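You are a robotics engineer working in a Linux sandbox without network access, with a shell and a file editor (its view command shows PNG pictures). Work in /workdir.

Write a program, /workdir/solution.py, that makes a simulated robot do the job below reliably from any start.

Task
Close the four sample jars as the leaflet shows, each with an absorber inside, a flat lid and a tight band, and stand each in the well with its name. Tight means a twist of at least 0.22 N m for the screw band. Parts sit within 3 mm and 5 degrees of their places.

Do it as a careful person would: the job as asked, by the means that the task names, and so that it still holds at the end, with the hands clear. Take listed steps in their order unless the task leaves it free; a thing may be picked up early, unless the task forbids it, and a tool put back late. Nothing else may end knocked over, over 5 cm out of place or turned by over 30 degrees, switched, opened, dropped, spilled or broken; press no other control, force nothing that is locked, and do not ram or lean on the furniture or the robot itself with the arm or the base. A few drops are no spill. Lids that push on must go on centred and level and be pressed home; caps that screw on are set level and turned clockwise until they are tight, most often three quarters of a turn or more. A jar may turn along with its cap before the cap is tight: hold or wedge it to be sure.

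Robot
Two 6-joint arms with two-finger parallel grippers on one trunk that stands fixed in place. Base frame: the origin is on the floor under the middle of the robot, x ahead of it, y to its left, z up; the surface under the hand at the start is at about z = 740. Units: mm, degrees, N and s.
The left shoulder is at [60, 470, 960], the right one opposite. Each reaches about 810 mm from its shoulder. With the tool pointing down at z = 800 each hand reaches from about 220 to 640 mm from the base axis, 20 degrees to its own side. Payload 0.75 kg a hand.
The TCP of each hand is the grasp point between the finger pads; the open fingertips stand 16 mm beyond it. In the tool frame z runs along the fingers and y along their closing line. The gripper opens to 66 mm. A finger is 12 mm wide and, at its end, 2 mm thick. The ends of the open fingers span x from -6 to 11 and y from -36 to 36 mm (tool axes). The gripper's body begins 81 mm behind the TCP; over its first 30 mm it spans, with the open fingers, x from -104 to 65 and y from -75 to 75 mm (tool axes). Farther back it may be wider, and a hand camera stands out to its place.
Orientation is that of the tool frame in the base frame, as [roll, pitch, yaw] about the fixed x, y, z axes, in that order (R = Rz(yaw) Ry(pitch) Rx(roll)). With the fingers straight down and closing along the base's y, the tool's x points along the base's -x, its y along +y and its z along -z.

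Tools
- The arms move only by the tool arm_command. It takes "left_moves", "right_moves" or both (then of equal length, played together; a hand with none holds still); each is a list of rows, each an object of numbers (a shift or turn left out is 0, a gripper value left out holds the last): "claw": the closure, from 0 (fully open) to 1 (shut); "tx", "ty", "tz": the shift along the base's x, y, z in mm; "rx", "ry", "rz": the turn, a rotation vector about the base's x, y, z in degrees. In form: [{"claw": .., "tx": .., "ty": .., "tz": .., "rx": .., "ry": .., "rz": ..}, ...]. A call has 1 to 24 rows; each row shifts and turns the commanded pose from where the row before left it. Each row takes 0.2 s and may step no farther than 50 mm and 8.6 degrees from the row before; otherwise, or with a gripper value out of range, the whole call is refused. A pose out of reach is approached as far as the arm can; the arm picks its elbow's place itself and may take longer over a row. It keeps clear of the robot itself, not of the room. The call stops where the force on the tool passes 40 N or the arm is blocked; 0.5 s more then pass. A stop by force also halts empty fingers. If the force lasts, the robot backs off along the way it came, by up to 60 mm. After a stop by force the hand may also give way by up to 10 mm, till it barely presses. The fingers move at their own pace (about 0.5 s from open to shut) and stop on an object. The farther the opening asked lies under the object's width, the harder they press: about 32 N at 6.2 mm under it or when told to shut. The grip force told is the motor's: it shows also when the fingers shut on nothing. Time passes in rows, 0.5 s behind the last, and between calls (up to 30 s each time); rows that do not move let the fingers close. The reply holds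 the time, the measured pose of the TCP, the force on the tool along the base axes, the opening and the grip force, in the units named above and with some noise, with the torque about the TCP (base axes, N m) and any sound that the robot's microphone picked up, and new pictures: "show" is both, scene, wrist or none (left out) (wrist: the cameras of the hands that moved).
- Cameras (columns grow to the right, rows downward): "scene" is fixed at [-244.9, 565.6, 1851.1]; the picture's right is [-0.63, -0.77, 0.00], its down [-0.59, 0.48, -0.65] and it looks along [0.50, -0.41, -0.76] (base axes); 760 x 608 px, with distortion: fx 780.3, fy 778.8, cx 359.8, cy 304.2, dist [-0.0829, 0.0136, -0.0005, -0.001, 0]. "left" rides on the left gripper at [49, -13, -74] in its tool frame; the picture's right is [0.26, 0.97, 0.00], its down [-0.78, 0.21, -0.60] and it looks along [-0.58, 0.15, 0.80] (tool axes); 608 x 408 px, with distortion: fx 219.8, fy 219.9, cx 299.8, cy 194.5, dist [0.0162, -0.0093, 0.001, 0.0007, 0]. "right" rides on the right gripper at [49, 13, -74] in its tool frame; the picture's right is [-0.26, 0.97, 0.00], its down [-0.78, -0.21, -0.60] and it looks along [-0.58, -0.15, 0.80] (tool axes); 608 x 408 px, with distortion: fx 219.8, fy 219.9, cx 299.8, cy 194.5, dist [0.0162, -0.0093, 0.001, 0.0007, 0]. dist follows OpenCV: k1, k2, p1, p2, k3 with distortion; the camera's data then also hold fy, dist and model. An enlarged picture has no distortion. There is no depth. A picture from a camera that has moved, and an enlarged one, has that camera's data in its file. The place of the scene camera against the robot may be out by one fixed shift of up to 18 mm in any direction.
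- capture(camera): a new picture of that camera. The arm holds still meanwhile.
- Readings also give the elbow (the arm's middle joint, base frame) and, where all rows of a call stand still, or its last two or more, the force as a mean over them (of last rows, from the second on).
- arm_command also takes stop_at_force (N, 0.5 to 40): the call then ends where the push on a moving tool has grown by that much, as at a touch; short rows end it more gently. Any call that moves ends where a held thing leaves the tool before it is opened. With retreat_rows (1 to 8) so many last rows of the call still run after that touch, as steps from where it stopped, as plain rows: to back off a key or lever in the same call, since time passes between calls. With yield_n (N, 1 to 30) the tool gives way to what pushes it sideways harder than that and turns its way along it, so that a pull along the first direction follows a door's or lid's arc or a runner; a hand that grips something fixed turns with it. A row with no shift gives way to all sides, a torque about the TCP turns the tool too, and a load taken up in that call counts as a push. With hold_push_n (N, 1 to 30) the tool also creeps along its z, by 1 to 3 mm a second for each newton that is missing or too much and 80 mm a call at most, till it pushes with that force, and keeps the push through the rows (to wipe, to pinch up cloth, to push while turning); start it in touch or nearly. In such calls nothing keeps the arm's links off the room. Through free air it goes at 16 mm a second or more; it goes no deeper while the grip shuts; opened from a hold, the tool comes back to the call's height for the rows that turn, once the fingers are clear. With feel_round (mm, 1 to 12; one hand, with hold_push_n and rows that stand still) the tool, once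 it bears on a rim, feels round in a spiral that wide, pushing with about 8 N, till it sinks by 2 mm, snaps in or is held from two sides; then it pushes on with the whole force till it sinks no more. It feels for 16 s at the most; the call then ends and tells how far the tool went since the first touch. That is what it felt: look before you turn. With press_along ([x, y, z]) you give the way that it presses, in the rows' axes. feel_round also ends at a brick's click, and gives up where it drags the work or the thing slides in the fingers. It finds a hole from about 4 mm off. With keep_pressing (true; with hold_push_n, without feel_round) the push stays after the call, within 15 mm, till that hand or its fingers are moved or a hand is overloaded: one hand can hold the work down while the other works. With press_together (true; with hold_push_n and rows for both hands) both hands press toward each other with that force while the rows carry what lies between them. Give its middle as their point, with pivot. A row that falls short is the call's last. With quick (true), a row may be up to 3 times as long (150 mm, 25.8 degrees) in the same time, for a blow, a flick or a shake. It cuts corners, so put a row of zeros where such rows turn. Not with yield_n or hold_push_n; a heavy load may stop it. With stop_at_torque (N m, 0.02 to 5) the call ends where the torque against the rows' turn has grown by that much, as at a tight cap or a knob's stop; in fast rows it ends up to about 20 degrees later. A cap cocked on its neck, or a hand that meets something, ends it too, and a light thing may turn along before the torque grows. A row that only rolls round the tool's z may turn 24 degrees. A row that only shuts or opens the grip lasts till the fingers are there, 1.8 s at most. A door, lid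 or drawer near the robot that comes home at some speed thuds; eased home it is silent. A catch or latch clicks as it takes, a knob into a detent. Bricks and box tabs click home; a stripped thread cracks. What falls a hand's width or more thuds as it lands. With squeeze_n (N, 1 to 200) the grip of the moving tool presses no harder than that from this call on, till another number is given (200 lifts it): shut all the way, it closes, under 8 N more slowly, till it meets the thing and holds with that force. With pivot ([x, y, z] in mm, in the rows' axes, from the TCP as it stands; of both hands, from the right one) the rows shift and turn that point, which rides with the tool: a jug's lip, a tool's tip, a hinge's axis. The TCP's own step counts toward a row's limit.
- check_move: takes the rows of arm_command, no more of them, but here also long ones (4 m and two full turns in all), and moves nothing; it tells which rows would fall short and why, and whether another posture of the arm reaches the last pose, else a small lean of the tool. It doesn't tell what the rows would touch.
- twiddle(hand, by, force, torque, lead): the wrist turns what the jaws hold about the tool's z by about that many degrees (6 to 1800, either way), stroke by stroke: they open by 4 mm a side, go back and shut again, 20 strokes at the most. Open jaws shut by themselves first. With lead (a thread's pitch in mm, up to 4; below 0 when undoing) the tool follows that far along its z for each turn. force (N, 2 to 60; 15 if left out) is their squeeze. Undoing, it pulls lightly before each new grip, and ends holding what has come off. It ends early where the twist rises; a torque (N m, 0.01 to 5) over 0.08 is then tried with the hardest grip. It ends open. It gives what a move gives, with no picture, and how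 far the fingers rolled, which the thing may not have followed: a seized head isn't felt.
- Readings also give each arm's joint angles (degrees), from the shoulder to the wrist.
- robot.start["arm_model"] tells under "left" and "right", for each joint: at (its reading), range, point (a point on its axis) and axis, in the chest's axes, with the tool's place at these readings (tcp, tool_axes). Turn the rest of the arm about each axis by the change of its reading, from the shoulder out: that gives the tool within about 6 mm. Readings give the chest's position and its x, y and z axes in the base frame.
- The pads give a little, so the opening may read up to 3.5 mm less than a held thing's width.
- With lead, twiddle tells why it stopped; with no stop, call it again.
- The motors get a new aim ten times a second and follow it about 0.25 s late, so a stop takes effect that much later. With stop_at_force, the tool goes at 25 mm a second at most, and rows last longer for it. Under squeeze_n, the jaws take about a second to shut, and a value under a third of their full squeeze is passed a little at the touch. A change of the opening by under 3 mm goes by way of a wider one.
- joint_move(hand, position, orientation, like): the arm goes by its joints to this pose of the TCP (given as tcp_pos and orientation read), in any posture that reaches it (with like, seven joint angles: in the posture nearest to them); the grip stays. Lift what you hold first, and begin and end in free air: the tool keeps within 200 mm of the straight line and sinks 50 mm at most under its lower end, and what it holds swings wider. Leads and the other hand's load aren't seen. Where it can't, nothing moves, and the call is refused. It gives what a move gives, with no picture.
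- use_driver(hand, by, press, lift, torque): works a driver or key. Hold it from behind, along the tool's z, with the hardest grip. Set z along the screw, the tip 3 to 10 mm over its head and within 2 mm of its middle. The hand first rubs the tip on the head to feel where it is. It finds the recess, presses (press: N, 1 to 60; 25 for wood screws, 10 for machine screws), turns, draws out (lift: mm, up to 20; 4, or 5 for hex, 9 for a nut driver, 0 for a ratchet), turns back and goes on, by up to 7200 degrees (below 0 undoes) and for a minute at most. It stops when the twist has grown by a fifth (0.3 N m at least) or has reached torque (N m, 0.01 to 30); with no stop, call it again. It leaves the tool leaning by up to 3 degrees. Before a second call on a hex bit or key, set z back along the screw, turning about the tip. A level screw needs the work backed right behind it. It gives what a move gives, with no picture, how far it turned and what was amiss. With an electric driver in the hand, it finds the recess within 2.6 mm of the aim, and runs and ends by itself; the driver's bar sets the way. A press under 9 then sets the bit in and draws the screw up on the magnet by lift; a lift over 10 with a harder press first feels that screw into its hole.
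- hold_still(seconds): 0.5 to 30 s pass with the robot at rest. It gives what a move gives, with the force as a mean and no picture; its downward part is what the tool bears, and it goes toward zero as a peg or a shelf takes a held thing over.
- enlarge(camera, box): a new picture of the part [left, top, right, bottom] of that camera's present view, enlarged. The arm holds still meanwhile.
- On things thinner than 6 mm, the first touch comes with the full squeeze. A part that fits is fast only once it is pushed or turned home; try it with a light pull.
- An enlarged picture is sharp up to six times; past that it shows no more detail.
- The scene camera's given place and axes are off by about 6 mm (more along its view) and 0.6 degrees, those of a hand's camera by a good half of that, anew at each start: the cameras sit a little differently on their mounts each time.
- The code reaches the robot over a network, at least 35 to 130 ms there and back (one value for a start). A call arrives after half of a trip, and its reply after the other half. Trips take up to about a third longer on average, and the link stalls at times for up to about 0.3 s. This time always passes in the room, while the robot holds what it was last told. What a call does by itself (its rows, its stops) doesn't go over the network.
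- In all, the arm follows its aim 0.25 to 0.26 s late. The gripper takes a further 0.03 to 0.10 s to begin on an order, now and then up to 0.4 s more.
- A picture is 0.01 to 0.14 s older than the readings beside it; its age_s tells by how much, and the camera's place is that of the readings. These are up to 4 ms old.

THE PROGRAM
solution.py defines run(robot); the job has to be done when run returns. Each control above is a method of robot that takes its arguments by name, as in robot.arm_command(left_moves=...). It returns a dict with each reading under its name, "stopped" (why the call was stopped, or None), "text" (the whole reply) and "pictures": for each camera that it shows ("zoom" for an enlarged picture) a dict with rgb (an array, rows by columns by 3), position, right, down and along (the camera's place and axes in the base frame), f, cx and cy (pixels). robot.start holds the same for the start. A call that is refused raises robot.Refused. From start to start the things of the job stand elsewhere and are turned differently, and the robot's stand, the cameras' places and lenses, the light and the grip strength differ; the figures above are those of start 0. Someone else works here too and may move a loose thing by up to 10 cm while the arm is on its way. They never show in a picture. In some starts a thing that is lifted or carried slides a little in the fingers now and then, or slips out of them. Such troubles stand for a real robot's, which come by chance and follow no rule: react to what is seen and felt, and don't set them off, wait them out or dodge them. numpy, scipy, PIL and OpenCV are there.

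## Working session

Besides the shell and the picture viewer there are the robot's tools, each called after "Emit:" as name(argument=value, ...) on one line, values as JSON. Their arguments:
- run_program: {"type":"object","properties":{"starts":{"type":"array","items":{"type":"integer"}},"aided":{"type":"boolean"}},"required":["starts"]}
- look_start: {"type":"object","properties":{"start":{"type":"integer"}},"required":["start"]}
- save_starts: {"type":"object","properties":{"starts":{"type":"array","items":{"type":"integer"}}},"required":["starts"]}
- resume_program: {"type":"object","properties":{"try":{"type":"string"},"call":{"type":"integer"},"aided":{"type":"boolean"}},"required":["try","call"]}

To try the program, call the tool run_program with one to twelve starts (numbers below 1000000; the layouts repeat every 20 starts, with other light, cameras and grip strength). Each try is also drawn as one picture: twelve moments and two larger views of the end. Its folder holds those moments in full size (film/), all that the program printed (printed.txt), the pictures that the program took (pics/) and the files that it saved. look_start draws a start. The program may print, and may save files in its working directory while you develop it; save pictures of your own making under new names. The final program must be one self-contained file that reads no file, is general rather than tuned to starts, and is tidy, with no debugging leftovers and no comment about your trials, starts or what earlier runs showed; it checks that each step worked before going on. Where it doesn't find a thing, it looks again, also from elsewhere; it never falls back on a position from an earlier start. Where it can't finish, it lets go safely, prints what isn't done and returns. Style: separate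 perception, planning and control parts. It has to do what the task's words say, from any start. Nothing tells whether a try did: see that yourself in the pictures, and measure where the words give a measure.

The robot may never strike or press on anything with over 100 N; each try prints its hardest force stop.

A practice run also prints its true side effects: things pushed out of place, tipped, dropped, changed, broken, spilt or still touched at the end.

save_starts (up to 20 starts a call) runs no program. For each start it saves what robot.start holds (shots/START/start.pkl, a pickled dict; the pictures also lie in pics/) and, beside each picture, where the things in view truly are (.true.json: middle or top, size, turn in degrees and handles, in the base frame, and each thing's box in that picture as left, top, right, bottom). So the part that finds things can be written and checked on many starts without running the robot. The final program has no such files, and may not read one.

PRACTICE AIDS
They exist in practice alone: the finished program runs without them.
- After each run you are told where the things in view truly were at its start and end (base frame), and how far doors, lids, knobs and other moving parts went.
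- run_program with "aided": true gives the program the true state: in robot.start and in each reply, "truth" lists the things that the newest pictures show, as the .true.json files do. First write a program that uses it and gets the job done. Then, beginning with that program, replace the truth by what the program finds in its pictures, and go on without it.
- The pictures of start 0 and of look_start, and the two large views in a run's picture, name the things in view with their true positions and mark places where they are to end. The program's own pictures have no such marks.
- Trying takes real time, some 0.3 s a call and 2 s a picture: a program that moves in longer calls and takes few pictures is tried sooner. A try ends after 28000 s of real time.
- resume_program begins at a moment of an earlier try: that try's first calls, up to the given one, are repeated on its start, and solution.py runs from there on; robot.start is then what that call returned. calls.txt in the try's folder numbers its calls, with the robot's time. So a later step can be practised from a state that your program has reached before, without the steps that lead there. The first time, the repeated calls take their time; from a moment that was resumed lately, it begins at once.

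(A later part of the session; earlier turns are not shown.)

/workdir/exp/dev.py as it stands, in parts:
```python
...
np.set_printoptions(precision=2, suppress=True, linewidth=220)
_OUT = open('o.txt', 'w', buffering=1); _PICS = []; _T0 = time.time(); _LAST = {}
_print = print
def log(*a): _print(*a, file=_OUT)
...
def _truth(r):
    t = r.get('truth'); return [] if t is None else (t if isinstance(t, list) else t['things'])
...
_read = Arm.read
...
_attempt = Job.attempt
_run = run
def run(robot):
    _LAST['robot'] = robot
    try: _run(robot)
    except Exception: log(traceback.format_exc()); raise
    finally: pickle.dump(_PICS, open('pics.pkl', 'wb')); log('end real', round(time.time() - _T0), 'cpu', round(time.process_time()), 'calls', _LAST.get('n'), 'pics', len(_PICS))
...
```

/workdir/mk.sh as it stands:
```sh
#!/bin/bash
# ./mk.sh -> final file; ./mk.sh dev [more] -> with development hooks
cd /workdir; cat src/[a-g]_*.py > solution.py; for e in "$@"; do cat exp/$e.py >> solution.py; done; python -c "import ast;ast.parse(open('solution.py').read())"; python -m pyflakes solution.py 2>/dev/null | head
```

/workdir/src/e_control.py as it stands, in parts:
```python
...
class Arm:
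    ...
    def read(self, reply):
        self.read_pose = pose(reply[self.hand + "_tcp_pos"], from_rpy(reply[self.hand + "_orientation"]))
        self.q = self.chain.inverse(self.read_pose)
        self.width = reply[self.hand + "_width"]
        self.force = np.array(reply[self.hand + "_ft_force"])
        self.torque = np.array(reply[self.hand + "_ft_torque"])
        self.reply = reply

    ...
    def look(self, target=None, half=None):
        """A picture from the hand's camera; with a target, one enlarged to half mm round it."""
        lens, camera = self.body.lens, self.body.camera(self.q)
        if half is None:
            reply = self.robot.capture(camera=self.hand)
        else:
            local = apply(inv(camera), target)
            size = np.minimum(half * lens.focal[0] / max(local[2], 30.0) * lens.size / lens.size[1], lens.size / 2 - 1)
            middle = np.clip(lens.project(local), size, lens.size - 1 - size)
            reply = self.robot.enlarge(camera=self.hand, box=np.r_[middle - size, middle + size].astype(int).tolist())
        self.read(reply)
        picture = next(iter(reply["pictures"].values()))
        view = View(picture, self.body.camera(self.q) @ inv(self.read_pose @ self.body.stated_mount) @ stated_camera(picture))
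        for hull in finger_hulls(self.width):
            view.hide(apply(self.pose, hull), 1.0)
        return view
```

Emit:
run_program(starts=[1,5], aided=true)

```text
start 1: the program crashed; ended at 3 s after 3 calls; force stops 0; side effects: none; picture: runs/027_start1/film.png
truly, at the start (base frame, mm): jar holder middle [411.0, 80.0, 753.0], turned 70.0 degrees; tomato jar middle [601.0, 176.0, 769.0], turned 54.0 degrees; small absorber sachet middle [592.0, 474.0, 760.0], turned -86.0 degrees; flat lid middle [514.0, -170.0, 766.0], turned -88.0 degrees; spinach jar middle [422.0, 321.0, 784.0], turned -116.0 degrees; small absorber sachet middle [596.0, 418.0, 760.0], turned -86.0 degrees; flat lid middle [603.0, -166.0, 766.0], turned -88.0 degrees; small absorber sachet middle [600.0, 362.0, 760.0], turned -86.0 degrees; flat lid middle [606.0, -255.0, 766.0], turned -88.0 degrees; beet jar middle [474.0, 520.0, 778.0], turned 27.0 degrees; small absorber sachet middle [604.0, 306.0, 760.0], turned -86.0 degrees; flat lid middle [610.0, -344.0, 766.0], turned -88.0 degrees; screw band middle [536.0, -300.0, 762.0], turned 95.0 degrees; screw band middle [595.0, -425.0, 747.0], turned 131.0 degrees; screw band middle [389.0, -173.0, 762.0], turned -165.0 degrees; screw band middle [309.0, -337.0, 747.0], turned 83.0 degrees
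truly, at the end (base frame, mm): jar holder middle [411.0, 80.0, 753.0], turned 70.0 degrees; tomato jar middle [601.0, 176.0, 769.0], turned 54.0 degrees; small absorber sachet middle [592.0, 474.0, 760.0], turned -86.0 degrees; flat lid middle [514.0, -170.0, 766.0], turned -88.0 degrees; spinach jar middle [422.0, 321.0, 784.0], turned -116.0 degrees; small absorber sachet middle [596.0, 418.0, 760.0], turned -86.0 degrees; flat lid middle [603.0, -166.0, 766.0], turned -88.0 degrees; pumpkin jar middle [315.0, 340.0, 769.0], turned -98.0 degrees; small absorber sachet middle [600.0, 362.0, 760.0], turned -86.0 degrees; flat lid middle [606.0, -255.0, 766.0], turned -88.0 degrees; beet jar middle [474.0, 520.0, 778.0], turned 27.0 degrees; flat lid middle [610.0, -344.0, 766.0], turned -88.0 degrees; screw band middle [536.0, -300.0, 762.0], turned 95.0 degrees; screw band middle [595.0, -425.0, 747.0], turned 131.0 degrees; screw band middle [389.0, -173.0, 762.0], turned -165.0 degrees; screw band middle [309.0, -337.0, 747.0], turned 83.0 degrees
Traceback (most recent call last):
  File "solution.py", line 1825, in run
    try: _run(robot)
         ~~~~^^^^^^^
  File "solution.py", line 1764, in run
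    job.work()
    ~~~~~~~~^^
  File "solution.py", line 1748, in work
    self.attempt(scout.calibrate, tries=2)
    ~~~~~~~~~~~~^^^^^^^^^^^^^^^^^^^^^^^^^^
  File "solution.py", line 1830, in _a
    return _attempt(self, step, *a, **k)
  File "solution.py", line 1474, in attempt
    return step(*arguments)
  File "solution.py", line 1806, in w
    r = f(*a, **k); after(r, *a, **k); return r
  File "solution.py", line 1338, in calibrate
    view = arm.look(apply(arm.pose, [0, 0, TIP_Z]), 45.0)
  File "solution.py", line 1790, in _l
    v = _look(self, target, half); _LAST['truth'] = _truth(self.reply); pic = dict(next(iter(self.reply['pictures'].values())))
  File "solution.py", line 1279, in look
    self.read(reply)
    ~~~~~~~~~^^^^^^^
  File "solution.py", line 1797, in _r
    _read(self, reply); _LAST['n'] = _LAST.get('n', -2) + 1
    ~~~~~^^^^^^^^^^^^^
  File "solution.py", line 1103, in read
    self.read_pose = pose(reply[self.hand + "_tcp_pos"], from_rpy(reply[self.hand + "_orientation"]))
                          ~~~~~^^^^^^^^^^^^^^^^^^^^^^^^
KeyError: 'left_tcp_pos'

start 5: the program crashed; ended at 3 s after 3 calls; force stops 0; side effects: none; picture: runs/027_start5/film.png
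truly, at the start (base frame, mm): jar holder middle [536.0, 60.0, 753.0], turned -82.0 degrees; tomato jar middle [324.0, 123.0, 769.0], turned 172.0 degrees; flat lid middle [486.0, -136.0, 766.0], turned -90.0 degrees; spinach jar middle [399.0, 238.0, 769.0], turned 176.0 degrees; small absorber sachet middle [581.0, 386.0, 760.0], turned -100.0 degrees; flat lid middle [575.0, -136.0, 766.0], turned -90.0 degrees; pumpkin jar middle [655.0, 409.0, 769.0], turned -81.0 degrees; small absorber sachet middle [571.0, 331.0, 760.0], turned -100.0 degrees; flat lid middle [575.0, -225.0, 766.0], turned -90.0 degrees; beet jar middle [365.0, 442.0, 784.0], turned 47.0 degrees; small absorber sachet middle [561.0, 276.0, 760.0], turned -100.0 degrees; flat lid middle [575.0, -314.0, 766.0], turned -90.0 degrees; screw band middle [394.0, -409.0, 747.0], turned -101.0 degrees; screw band middle [342.0, -16.0, 747.0], turned 148.0 degrees; screw band middle [309.0, -214.0, 747.0], turned -8.0 degrees; screw band middle [399.0, -114.0, 762.0], turned 42.0 degrees
truly, at the end (base frame, mm): jar holder middle [536.0, 60.0, 753.0], turned -82.0 degrees; tomato jar middle [324.0, 123.0, 769.0], turned 172.0 degrees; small absorber sachet middle [590.0, 441.0, 760.0], turned -100.0 degrees; flat lid middle [486.0, -136.0, 766.0], turned -90.0 degrees; spinach jar middle [399.0, 238.0, 769.0], turned 176.0 degrees; small absorber sachet middle [581.0, 386.0, 760.0], turned -100.0 degrees; flat lid middle [575.0, -136.0, 766.0], turned -90.0 degrees; pumpkin jar middle [655.0, 409.0, 769.0], turned -81.0 degrees; small absorber sachet middle [571.0, 331.0, 760.0], turned -100.0 degrees; flat lid middle [575.0, -225.0, 766.0], turned -90.0 degrees; beet jar middle [365.0,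 442.0, 784.0], turned 47.0 degrees; small absorber sachet middle [561.0, 276.0, 760.0], turned -100.0 degrees; flat lid middle [575.0, -314.0, 766.0], turned -90.0 degrees; screw band middle [394.0, -409.0, 747.0], turned -101.0 degrees; screw band middle [342.0, -16.0, 747.0], turned 148.0 degrees; screw band middle [309.0, -214.0, 747.0], turned -8.0 degrees
Traceback (most recent call last):
  File "solution.py", line 1825, in run
    try: _run(robot)
         ~~~~^^^^^^^
  File "solution.py", line 1764, in run
    job.work()
    ~~~~~~~~^^
  File "solution.py", line 1748, in work
    self.attempt(scout.calibrate, tries=2)
    ~~~~~~~~~~~~^^^^^^^^^^^^^^^^^^^^^^^^^^
  File "solution.py", line 1830, in _a
    return _attempt(self, step, *a, **k)
  File "solution.py", line 1474, in attempt
    return step(*arguments)
  File "solution.py", line 1806, in w
    r = f(*a, **k); after(r, *a, **k); return r
  File "solution.py", line 1338, in calibrate
    view = arm.look(apply(arm.pose, [0, 0, TIP_Z]), 45.0)
  File "solution.py", line 1790, in _l
    v = _look(self, target, half); _LAST['truth'] = _truth(self.reply); pic = dict(next(iter(self.reply['pictures'].values())))
  File "solution.py", line 1279, in look
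    self.read(reply)
    ~~~~~~~~~^^^^^^^
  File "solution.py", line 1797, in _r
    _read(self, reply); _LAST['n'] = _LAST.get('n', -2) + 1
    ~~~~~^^^^^^^^^^^^^
  File "solution.py", line 1103, in read
    self.read_pose = pose(reply[self.hand + "_tcp_pos"], from_rpy(reply[self.hand + "_orientation"]))
                          ~~~~~^^^^^^^^^^^^^^^^^^^^^^^^
KeyError: 'left_tcp_pos'
```

```bash
cd /workdir; python - <<'E'
p='src/e_control.py'; s=open(p).read()
s=s.replace("""        self.read(reply)
        picture =""","""        picture =""")
open(p,'w').write(s)
p='exp/dev.py'; s=open(p).read()
s=s.replace("_LAST['truth'] = _truth(self.reply); pic = dict(next(iter(self.reply['pictures'].values())))","_LAST['truth'] = _truth(_LAST['reply']); pic = dict(next(iter(_LAST['reply']['pictures'].values())))")
s=s.replace("_read(self, reply); _LAST['n'] = _LAST.get('n', -2) + 1","_read(self, reply)")
s=s.replace("_LAST = {}","_LAST = {'n': 0}")
s=s.replace("""    _LAST['robot'] = robot
    try: _run(robot)""","""    try: _run(_Proxy(robot))""")
s=s.replace("_run = run\n","""class _Proxy:
    def __init__(s, r): s._r = r; s.start = r.start; s.Refused = r.Refused
    def __getattr__(s, name):
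        def call(**k):
            _LAST['n'] += 1; _LAST['reply'] = getattr(s._r, name)(**k); return _LAST['reply']
        return call
_run = run
""")
s=s.replace("log(traceback.format_exc()); raise","log(traceback.format_exc()); _print('CRASH', traceback.format_exc()[-400:])")
open(p,'w').write(s)
E
./mk.sh dev
```

```text
(no output)
```

Emit:
run_program(starts=[5], aided=true)

```text
start 5: the program ran to its end; ended at 1720 s after 938 calls; force stops 0; side effects: none; picture: runs/028_start5/film.png
truly, at the start (base frame, mm): jar holder middle [536.0, 60.0, 753.0], turned -82.0 degrees; tomato jar middle [324.0, 123.0, 769.0], turned 172.0 degrees; flat lid middle [486.0, -136.0, 766.0], turned -90.0 degrees; spinach jar middle [399.0, 238.0, 769.0], turned 176.0 degrees; small absorber sachet middle [581.0, 386.0, 760.0], turned -100.0 degrees; flat lid middle [575.0, -136.0, 766.0], turned -90.0 degrees; pumpkin jar middle [655.0, 409.0, 769.0], turned -81.0 degrees; small absorber sachet middle [571.0, 331.0, 760.0], turned -100.0 degrees; flat lid middle [575.0, -225.0, 766.0], turned -90.0 degrees; beet jar middle [365.0, 442.0, 784.0], turned 47.0 degrees; small absorber sachet middle [561.0, 276.0, 760.0], turned -100.0 degrees; flat lid middle [575.0, -314.0, 766.0], turned -90.0 degrees; screw band middle [394.0, -409.0, 747.0], turned -101.0 degrees; screw band middle [342.0, -16.0, 747.0], turned 148.0 degrees; screw band middle [309.0, -214.0, 747.0], turned -8.0 degrees; screw band middle [399.0, -114.0, 762.0], turned 42.0 degrees
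truly, at the end (base frame, mm): jar holder middle [358.0, 76.0, 753.0], turned -81.0 degrees; tomato jar middle [404.0, 129.0, 779.0], turned 170.0 degrees; flat lid middle [412.0, 41.0, 809.0], turned -74.0 degrees; spinach jar middle [416.0, 39.0, 779.0], turned 160.0 degrees; flat lid middle [403.0, 129.0, 807.0], turned -90.0 degrees; pumpkin jar middle [317.0, 116.0, 779.0], turned -126.0 degrees; small absorber sachet middle [337.0, 28.0, 787.0], turned 115.0 degrees; flat lid middle [316.0, 116.0, 807.0], turned -59.0 degrees; beet jar middle [331.0, 25.0, 779.0], turned -12.0 degrees; flat lid middle [416.0, 38.0, 813.0], turned -43.0 degrees; screw band middle [394.0, -409.0, 747.0], turned -101.0 degrees; screw band middle [413.0, -211.0, 762.0], turned 132.0 degrees; screw band middle [309.0, -214.0, 747.0], turned -8.0 degrees; screw band middle [399.0, -114.0, 762.0], turned 42.0 degrees; jar board middle [477.0, 376.0, 747.0], turned -100.0 degrees; lid board middle [486.0, -225.0, 752.0], turned -90.0 degrees
add_lid: the lid does not lie flat on the spinach jar
add_lid: the lid does not lie flat on the spinach jar
add_lid: no lid is to be found
add_lid: no lid is to be found
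add_lid: no lid is to be found
Stopped: no lid is to be found.
```

```bash
cd /workdir/runs/028_start5; sed -e 's/np.float64//g; s/array//g' o.txt | cut -c1-230 | awk '/===== add_lid/{c++} c<3' | grep -v "^pic.*calibrate" | head -230; tail -1 o.txt
```

```text
===== calibrate [] call 0 real 0 cpu 1
   text 2 left joints allow a turn about the tool's z of: [170.0, -170.0]
   text 5 right joints allow a turn about the tool's z of: [170.0, -170.0]
   text 7 left joints allow a turn about the tool's z of: [170.0, -170.0]
   text 9 left joints allow a turn about the tool's z of: [170.0, -170.0]
   text 11 left joints allow a turn about the tool's z of: [210.0, -140.0]
   text 13 left joints allow a turn about the tool's z of: [60.0, -280.0]
   text 14 left joints allow a turn about the tool's z of: [60.0, -280.0]
   text 16 left joints allow a turn about the tool's z of: [150.0, -190.0]
   force 16 [-29.5  13.4  -7. ] calibrate/travel/move/follow/send
   text 18 left joints allow a turn about the tool's z of: [180.0, -160.0]
   text 20 left joints allow a turn about the tool's z of: [280.0, -70.0]
   text 22 left joints allow a turn about the tool's z of: [170.0, -180.0]
   text 23 right joints allow a turn about the tool's z of: [170.0, -170.0]
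   text 25 right joints allow a turn about the tool's z of: [100.0, -250.0]
   text 27 right joints allow a turn about the tool's z of: [70.0, -270.0]
   text 29 right joints allow a turn about the tool's z of: [210.0, -130.0]
   text 31 right joints allow a turn about the tool's z of: [260.0, -80.0]
   text 33 right joints allow a turn about the tool's z of: [120.0, -220.0]
cal [([-0.67, -0.46,  0.66, -0.56, -0.2 ,  3.71,  1.32, -1.79, -6.82,  0.05,  0.16, -0.01]), ([-1.11, -0.07, -0.38,  4.51, -1.5 , -3.93, -1.09,  4.96, -3.43, -0.11, -0.34, -0.04])] [540.37  67.06 766.  ]
===== survey [] call 34 real 47 cpu 6
   text 35 right joints allow a turn about the tool's z of: [170.0, -170.0]
   text 36 left joints allow a turn about the tool's z of: [210.0, -130.0]
pic 15 t=75 call=37 _a/survey
   text 38 left joints allow a turn about the tool's z of: [190.0, -150.0]
pic 16 t=78 call=39 _a/survey
   text 40 left joints allow a turn about the tool's z of: [160.0, -180.0]
   force 40 [-23.2   1.8  -8.4] survey/travel/move/follow/send
pic 17 t=81 call=41 _a/survey
   text 42 left joints allow a turn about the tool's z of: [160.0, -180.0]
pic 18 t=84 call=43 _a/survey
   text 44 left joints allow a turn about the tool's z of: [170.0, -170.0]
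pic 19 t=86 call=45 _a/survey
   text 46 left joints allow a turn about the tool's z of: [170.0, -180.0]
   text 47 right joints allow a turn about the tool's z of: [140.0, -200.0]
pic 20 t=90 call=48 _a/survey
   text 49 right joints allow a turn about the tool's z of: [140.0, -210.0]
pic 21 t=93 call=50 _a/survey
   text 51 right joints allow a turn about the tool's z of: [160.0, -180.0]
pic 22 t=96 call=52 _a/survey
   text 53 right joints allow a turn about the tool's z of: [160.0, -180.0]
pic 23 t=98 call=54 _a/survey
survey 
    ('band', None, ([ 401.5, -403.4,  753.6]), 'tilt', 0.0, 'q', 0.95) 
    ('band', None, ([ 314.5, -209.8,  760. ]), 'tilt', 20.5, 'q', 0.85) 
    ('band', None, ([ 404.4, -107.9,  766.8]), 'tilt', 0.0, 'q', 0.99) 
    ('band', None, ([345.5, -10.6, 753.5]), 'tilt', 0.0, 'q', 0.97) 
    ('jar', 'tomato', ([326.9, 127.3, 781. ]), 'tilt', 0.0, 'q', 0.75) 
    ('jar', 'spinach', ([399.2, 244.6, 781. ]), 'tilt', 0.0, 'q', 0.73) 
    ('jar', 'pumpkin', ([645.8, 415. , 781. ]), 'tilt', 0.0, 'q', 0.76) 
    ('jar', 'beet', ([363.6, 448.4, 781. ]), 'tilt', 0.0, 'q', 0.84) 
    ('lid', None, ([ 580.9, -127.1,  768.9]), 'tilt', 0.1, 'q', 0.97) 
    ('lid', None, ([ 491.8, -129.4,  767.5]), 'tilt', 0.0, 'q', 1.0) 
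    ('lid', None, ([ 582.1, -307.8,  768.3]), 'tilt', 0.0, 'q', 1.0) 
    ('lid', None, ([ 581.1, -218.8,  768.8]), 'tilt', 0.0, 'q', 1.0) 
    ('sachet', None, ([559.6, 283.6, 768. ]), 'tilt', 0.0, 'q', 0.8) 
    ('sachet', None, ([568.9, 338.6, 768. ]), 'tilt', 0.0, 'q', 0.8) 
    ('sachet', None, ([578.1, 394.1, 768. ]), 'tilt', 0.0, 'q', 0.8) 
    ('sachet', None, ([585.8, 450.3, 768. ]), 'tilt', 0.0, 'q', 0.8)
===== fetch_holder [] call 54 real 80 cpu 19
   text 55 right joints allow a turn about the tool's z of: [170.0, -170.0]
   text 56 left joints allow a turn about the tool's z of: [170.0, -180.0]
pic 24 t=116 call=57 _a/fetch_holder/clear_way/inspect
  near ('jar', 'tomato', ([327.9, 127.1, 774.7]), 'tilt', 0.1, 'q', 0.97) TRUE ([324.0, 123.0, 769.0], 172.0, 0)
   text 58 left joints allow a turn about the tool's z of: [180.0, -170.0]
   text 59 left joints allow a turn about the tool's z of: [170.0, -170.0]
pic 25 t=119 call=60 _a/fetch_holder/clear_way/pick
  refit ('jar', 'tomato', ([327.6, 127.2, 774.8]), 'tilt', 0.2, 'q', 0.99) moved [-0.2  0.1  0.1] TRUE ([324.0, 123.0, 769.0], 172.0, 0)
   text 61 left joints allow a turn about the tool's z of: [170.0, -170.0]
   text 62 left joints allow a turn about the tool's z of: [170.0, -170.0]
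    trim [-0.16  0.21  0.67] F [ 4.2 -6.4  0.4]
   text 63 left joints allow a turn about the tool's z of: [170.0, -170.0]
  grip 0.0 -> 55.0 at [329.84 125.01 787.06] lean 0 F [-1.3 -0.4 -0.7] q [53. 33. 98.  1. 50.  3.]
   text 64 left joints allow a turn about the tool's z of: [170.0, -170.0]
   text 65 left joints allow a turn about the tool's z of: [170.0, -170.0]
   text 66 left joints allow a turn about the tool's z of: [170.0, -170.0]
   text 67 left joints allow a turn about the tool's z of: [170.0, -170.0]
pic 26 t=134 call=68 fetch_holder/clear_way/put_aside/bring_over/check_hold
  refit ('jar', 'tomato', ([485.1, 308.4, 808.7]), 'tilt', 0.3, 'q', 0.96) moved [-0.6  0.4 -0.3] TRUE ([485.0, 302.0, 803.0], -157.0, 0)
  held ('jar', 'tomato', ([485.1, 308.4, 808.7]), 'tilt', 0.3, 'q', 0.96) in tool [ 3.73  0.22 12.53] w 55.0
   text 69 left joints allow a turn about the tool's z of: [170.0, -170.0]
   text 70 left joints allow a turn about the tool's z of: [170.0, -170.0]
  grip 64.0 -> 64.2 at [488.11 306.56 801.34] lean 1 F [-1.1  0.1  4.1] q [21. 34. 91.  1. 55.  1.]
   text 71 left joints allow a turn about the tool's z of: [170.0, -170.0]
   text 72 left joints allow a turn about the tool's z of: [170.0, -170.0]
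   text 73 left joints allow a turn about the tool's z of: [170.0, -180.0]
   text 74 right joints allow a turn about the tool's z of: [170.0, -170.0]
   text 75 right joints allow a turn about the tool's z of: [170.0, -170.0]
pic 27 t=149 call=76 _a/fetch_holder/clear_way/inspect
  near ('band', None, ([346.5,  -9.3, 753.7]), 'tilt', 0.1, 'q', 0.89) TRUE ([342.0, -16.0, 747.0], 148.0, 0)
   text 77 right joints allow a turn about the tool's z of: [170.0, -170.0]
   text 78 right joints allow a turn about the tool's z of: [170.0, -170.0]
   text 79 right joints allow a turn about the tool's z of: [170.0, -170.0]
pic 28 t=155 call=80 _a/fetch_holder/clear_way/pick
  refit ('band', None, ([346.2, -10.1, 753. ]), 'tilt', 0.0, 'q', 0.97) moved [-0.2 -0.8 -0.7] TRUE ([342.0, -16.0, 747.0], 148.0, 0)
   text 81 right joints allow a turn about the tool's z of: [170.0, -170.0]
   text 82 right joints allow a turn about the tool's z of: [170.0, -170.0]
   text 83 right joints allow a turn about the tool's z of: [170.0, -170.0]
   text 84 right joints allow a turn about the tool's z of: [170.0, -170.0]
    trim [-0.72 -1.39 -0.76] F [1.9 2.5 0.5]
   text 85 right joints allow a turn about the tool's z of: [170.0, -170.0]
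  grip 0.0 -> 57.9 at [347.92  -7.47 760.01] lean 2 F [ 6.6 10.5 -0.2] q [59. 55. 60. -5. 69.  2.]
   text 86 right joints allow a turn about the tool's z of: [170.0, -170.0]
   text 87 right joints allow a turn about the tool's z of: [170.0, -170.0]
   text 88 right joints allow a turn about the tool's z of: [180.0, -170.0]
   text 89 right joints allow a turn about the tool's z of: [180.0, -170.0]
pic 29 t=171 call=90 fetch_holder/clear_way/put_aside/bring_over/check_hold
  refit ('band', None, ([ 420. , -204.5,  788.4]), 'tilt', 0.5, 'q', 0.86) moved [-0.3  0.1 -0.1] TRUE ([414.0, -211.0, 782.0], 132.0, 0)
  held ('band', None, ([ 420. , -204.5,  788.4]), 'tilt', 0.5, 'q', 0.86) in tool [2.95 0.27 7.28] w 57.9
   text 91 right joints allow a turn about the tool's z of: [180.0, -170.0]
   text 92 right joints allow a turn about the tool's z of: [180.0, -170.0]
  grip 66.0 -> 65.9 at [ 420.69 -203.86  772.81] lean 3 F [-9.9 -6.9  3.2] q [38. 37. 93. -5. 55. -4.]
   text 93 right joints allow a turn about the tool's z of: [180.0, -170.0]
   text 94 right joints allow a turn about the tool's z of: [180.0, -170.0]
   text 95 right joints allow a turn about the tool's z of: [170.0, -180.0]
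   text 96 left joints allow a turn about the tool's z of: [170.0, -170.0]
pic 30 t=186 call=97 _a/fetch_holder
  holder (([540.3,  66. , 766.2]), -81.4, 403, (0.86)) TRUE ([536.0, 60.0, 753.0], -82.0, 0)
   text 98 left joints allow a turn about the tool's z of: [170.0, -180.0]
pic 31 t=189 call=99 _a/fetch_holder/look_at_holder
  holder (([540.7,  66.9, 766.4]), -81.3, 405, (0.93)) TRUE ([536.0, 60.0, 753.0], -82.0, 0)
   text 100 left joints allow a turn about the tool's z of: [170.0, -180.0]
  grip 52.0 -> 52.0 at [517.34  90.64 894.41] lean 16 F [ 4.7 -4.9  4.8] q [40. 42. 58.  0. 63. -4.]
   text 101 left joints allow a turn about the tool's z of: [230.0, -110.0]
   text 102 left joints allow a turn about the tool's z of: [230.0, -110.0]
   text 103 left joints allow a turn about the tool's z of: [230.0, -110.0]
   text 104 left joints allow a turn about the tool's z of: [230.0, -110.0]
  grip 0.0 -> 33.5 at [505.1   61.24 772.86] lean 20 F [-16.1  18.2   4.3] q [ 49.  58.  54. -19.  59.  62.]
   text 105 left joints allow a turn about the tool's z of: [250.0, -90.0]
   text 106 left joints allow a turn about the tool's z of: [260.0, -80.0]
   text 107 left joints allow a turn about the tool's z of: [260.0, -80.0]
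  grip 50.0 -> 49.4 at [323.54  73.71 773.13] lean 20 F [  6.2 -11.   -6.9] q [ 65.  38.  94. -27.  45.  89.]
   text 108 left joints allow a turn about the tool's z of: [260.0, -90.0]
   text 109 left joints allow a turn about the tool's z of: [250.0, -90.0]
   text 110 left joints allow a turn about the tool's z of: [170.0, -180.0]
pic 32 t=216 call=111 _a/fetch_holder/look_at_holder
  holder (([362.3,  80.6, 766.2]), -80.8, 391, (0.95)) TRUE ([358.0, 76.0, 753.0], -81.0, 0)
===== look_at_holder [] call 111 real 149 cpu 23
   text 112 left joints allow a turn about the tool's z of: [170.0, -180.0]
pic 33 t=218 call=113 _a/look_at_holder
  holder (([362.3,  81. , 766. ]), -80.8, 392, (0.95)) TRUE ([358.0, 76.0, 753.0], -81.0, 0)
===== stand_jar ['spinach'] call 113 real 150 cpu 23
   text 114 left joints allow a turn about the tool's z of: [170.0, -180.0]
pic 34 t=220 call=115 _a/stand_jar/choose/inspect
  near ('jar', 'spinach', ([401. , 243.2, 774.6]), 'tilt', 0.1, 'q', 0.94) TRUE ([399.0, 238.0, 769.0], 176.0, 0)
   text 116 left joints allow a turn about the tool's z of: [170.0, -180.0]
  grip 66.0 -> 66.1 at [411.64 242.78 877.81] lean 0 F [ 9.  -5.8 -4. ] q [34. 20. 99.  0. 61. -5.]
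   text 117 left joints allow a turn about the tool's z of: [170.0, -170.0]
   text 118 left joints allow a turn about the tool's z of: [170.0, -170.0]
pic 35 t=225 call=119 _a/stand_jar/pick
  refit ('jar', 'spinach', ([401. , 243.2, 774.7]), 'tilt', 0.2, 'q', 0.99) moved [0.  0.  0.2] TRUE ([399.0, 238.0, 769.0], 176.0, 0)
   text 120 left joints allow a turn about the tool's z of: [170.0, -170.0]
   text 121 left joints allow a turn about the tool's z of: [170.0, -170.0]
    trim [ 0.47 -0.42 -0.13] F [ 5.2 -3.4  2.3]
   text 122 left joints allow a turn about the tool's z of: [170.0, -170.0]
  grip 0.0 -> 55.0 at [404.45 241.26 786.21] lean 0 F [ 7.1 -4.8  2.2] q [ 34.  29. 104.   0.  46.   0.]
   text 123 left joints allow a turn about the tool's z of: [170.0, -170.0]
   text 124 left joints allow a turn about the tool's z of: [170.0, -170.0]
   text 125 left joints allow a turn about the tool's z of: [170.0, -170.0]
   force 125 [-17.7  23.2  -4.2] stand_jar/bring_over/travel/move/follow/send
   text 126 left joints allow a turn about the tool's z of: [170.0, -170.0]
pic 36 t=239 call=127 _a/stand_jar/bring_over/check_hold
  refit ('jar', 'spinach', ([420.6,  42.9, 816.3]), 'tilt', 0.5, 'q', 1.0) moved [ 0.  -0.3  0.2] TRUE ([416.0, 38.0, 810.0], 162.0, 0)
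  held ('jar', 'spinach', ([420.6,  42.9, 816.3]), 'tilt', 0.5, 'q', 1.0) in tool [ 3.74 -0.17 11.27] w 55.0
   text 128 left joints allow a turn about the tool's z of: [170.0, -170.0]
pic 37 t=241 call=129 _a/stand_jar/insert
  refit ('jar', 'spinach', ([421.6,  44.2, 804.4]), 'tilt', 2.1, 'q', 0.93) moved [ 0.6 -0.3 -1.4] TRUE ([416.0, 40.0, 800.0], 162.0, 0)
  held ('jar', 'spinach', ([421.6,  44.2, 804.4]), 'tilt', 2.1, 'q', 0.93) in tool [ 3.14  0.07 12.7 ] w 55.0
  holder (([362.5,  80.9, 766.6]), -80.8, 125, (0.93)) TRUE ([358.0, 76.0, 753.0], -81.0, 0)
   text 130 left joints allow a turn about the tool's z of: [170.0, -170.0]
   text 131 left joints allow a turn about the tool's z of: [170.0, -170.0]
   text 132 left joints allow a turn about the tool's z of: [170.0, -170.0]
    trim [-1.02  0.68  4.36] F [-15.9  18.4   0.7]
   text 133 left joints allow a turn about the tool's z of: [170.0, -170.0]
   text 134 left joints allow a turn about the tool's z of: [170.0, -170.0]
   text 135 left joints allow a turn about the tool's z of: [170.0, -170.0]
   text 136 left joints allow a turn about the tool's z of: [170.0, -170.0]
    trim [0.24 0.42 2.56] F [-6.7  7.9  2. ]
   text 137 left joints allow a turn about the tool's z of: [170.0, -170.0]
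    trim [ 0.25 -0.2   2.24] F [-3.9  5.8  2.4]
   text 138 left joints allow a turn about the tool's z of: [170.0, -170.0]
  sink True [ 0.05 -0.61 -0.15]
   text 139 left joints allow a turn about the tool's z of: [170.0, -170.0]
   text 140 left joints allow a turn about the tool's z of: [170.0, -170.0]
  grip 64.0 -> 64.3 at [423.51  41.26 794.69] lean 0 F [-14.5  17.6   1.5] q [50. 54. 54.  1. 72.  0.]
   text 141 left joints allow a turn about the tool's z of: [170.0, -170.0]
   text 142 left joints allow a turn about the tool's z of: [170.0, -170.0]
   text 143 left joints allow a turn about the tool's z of: [170.0, -180.0]
pic 38 t=263 call=144 _a/stand_jar/seated/look_in
  near ('jar', 'spinach', ([421.9,  42.7, 784.9]), 'tilt', 0.1, 'q', 0.94) TRUE ([417.0, 38.0, 779.0], 161.0, 0)
  refit ('jar', 'spinach', ([421.9,  42.7, 785. ]), 'tilt', 0.2, 'q', 0.94) moved [-0.   0.   0.1] TRUE ([417.0, 38.0, 779.0], 161.0, 0)
===== stand_jar ['beet'] call 144 real 180 cpu 25
   text 145 left joints allow a turn about the tool's z of: [170.0, -180.0]
pic 39 t=267 call=146 _a/stand_jar/choose/inspect
  near ('jar', 'beet', ([363.4, 447.4, 788.4]), 'tilt', 0.2, 'q', 1.0) TRUE ([365.0, 442.0, 784.0], 47.0, 0)
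   text 147 left joints allow a turn about the tool's z of: [170.0, -170.0]
   text 148 left joints allow a turn about the tool's z of: [170.0, -170.0]
pic 40 t=270 call=149 _a/stand_jar/pick
  refit ('jar', 'beet', ([363.4, 447.3, 789. ]), 'tilt', 0.1, 'q', 0.98) moved [-0.1 -0.1  0.6] TRUE ([365.0, 442.0, 784.0], 47.0, 0)
   text 150 left joints allow a turn about the tool's z of: [170.0, -170.0]
   text 151 left joints allow a turn about the tool's z of: [170.0, -170.0]
   text 152 left joints allow a turn about the tool's z of: [170.0, -170.0]
    trim [-0.48  0.16  0.1 ] F [0.7 0.  0.3]
   text 153 left joints allow a turn about the tool's z of: [170.0, -170.0]
  grip 0.0 -> 54.6 at [366.42 446.76 800.76] lean 0 F [-2.6  0.3  0.6] q [  5.  14. 129.   1.  38.   1.]
   text 154 left joints allow a turn about the tool's z of: [170.0, -170.0]
   text 155 left joints allow a turn about the tool's z of: [170.0, -170.0]
   text 156 left joints allow a turn about the tool's z of: [170.0, -180.0]
   text 157 left joints allow a turn about the tool's z of: [170.0, -180.0]
pic 41 t=286 call=158 _a/stand_jar/bring_over/check_hold
  refit ('jar', 'beet', ([335.6,  29.7, 815.8]), 'tilt', 0.4, 'q', 1.0) moved [ 0.4 -0.6  0.6] TRUE ([331.0, 26.0, 810.0], -13.0, 0)
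  held ('jar', 'beet', ([335.6,  29.7, 815.8]), 'tilt', 0.4, 'q', 1.0) in tool [ 2.3   0.11 11.25] w 54.6
   text 159 left joints allow a turn about the tool's z of: [170.0, -180.0]
pic 42 t=288 call=160 _a/stand_jar/insert
  refit ('jar', 'beet', ([335.6,  29.1, 805.8]), 'tilt', 1.8, 'q', 0.96) moved [ 0.6 -0.4 -1.1] TRUE ([330.0, 26.0, 801.0], -13.0, 0)
  held ('jar', 'beet', ([335.6,  29.1, 805.8]), 'tilt', 1.8, 'q', 0.96) in tool [ 1.67  0.4  12.4 ] w 54.6
  holder (([362.7,  80.8, 766.6]), -80.8, 186, (0.93)) TRUE ([358.0, 76.0, 753.0], -81.0, 0)
    trim [0.28 0.22 8.94] F [ 3.  -4.9  4. ]
   text 161 left joints allow a turn about the tool's z of: [170.0, -180.0]
   text 162 left joints allow a turn about the tool's z of: [170.0, -180.0]
   text 163 left joints allow a turn about the tool's z of: [170.0, -180.0]
   text 164 left joints allow a turn about the tool's z of: [170.0, -180.0]
    trim [-0.53 -0.13  2.58] F [-4.2  6.9  0.9]
   text 165 left joints allow a turn about the tool's z of: [170.0, -180.0]
   text 166 left joints allow a turn about the tool's z of: [170.0, -180.0]
   text 167 left joints allow a turn about the tool's z of: [170.0, -180.0]
   text 168 left joints allow a turn about the tool's z of: [170.0, -180.0]
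    trim [0.   1.25 1.28] F [-7.  11.6  0.4]
   text 169 left joints allow a turn about the tool's z of: [170.0, -180.0]
  sink True [ 0.03  1.49 -0.6 ]
end real 1412 cpu 327 calls 938 pics 301
```

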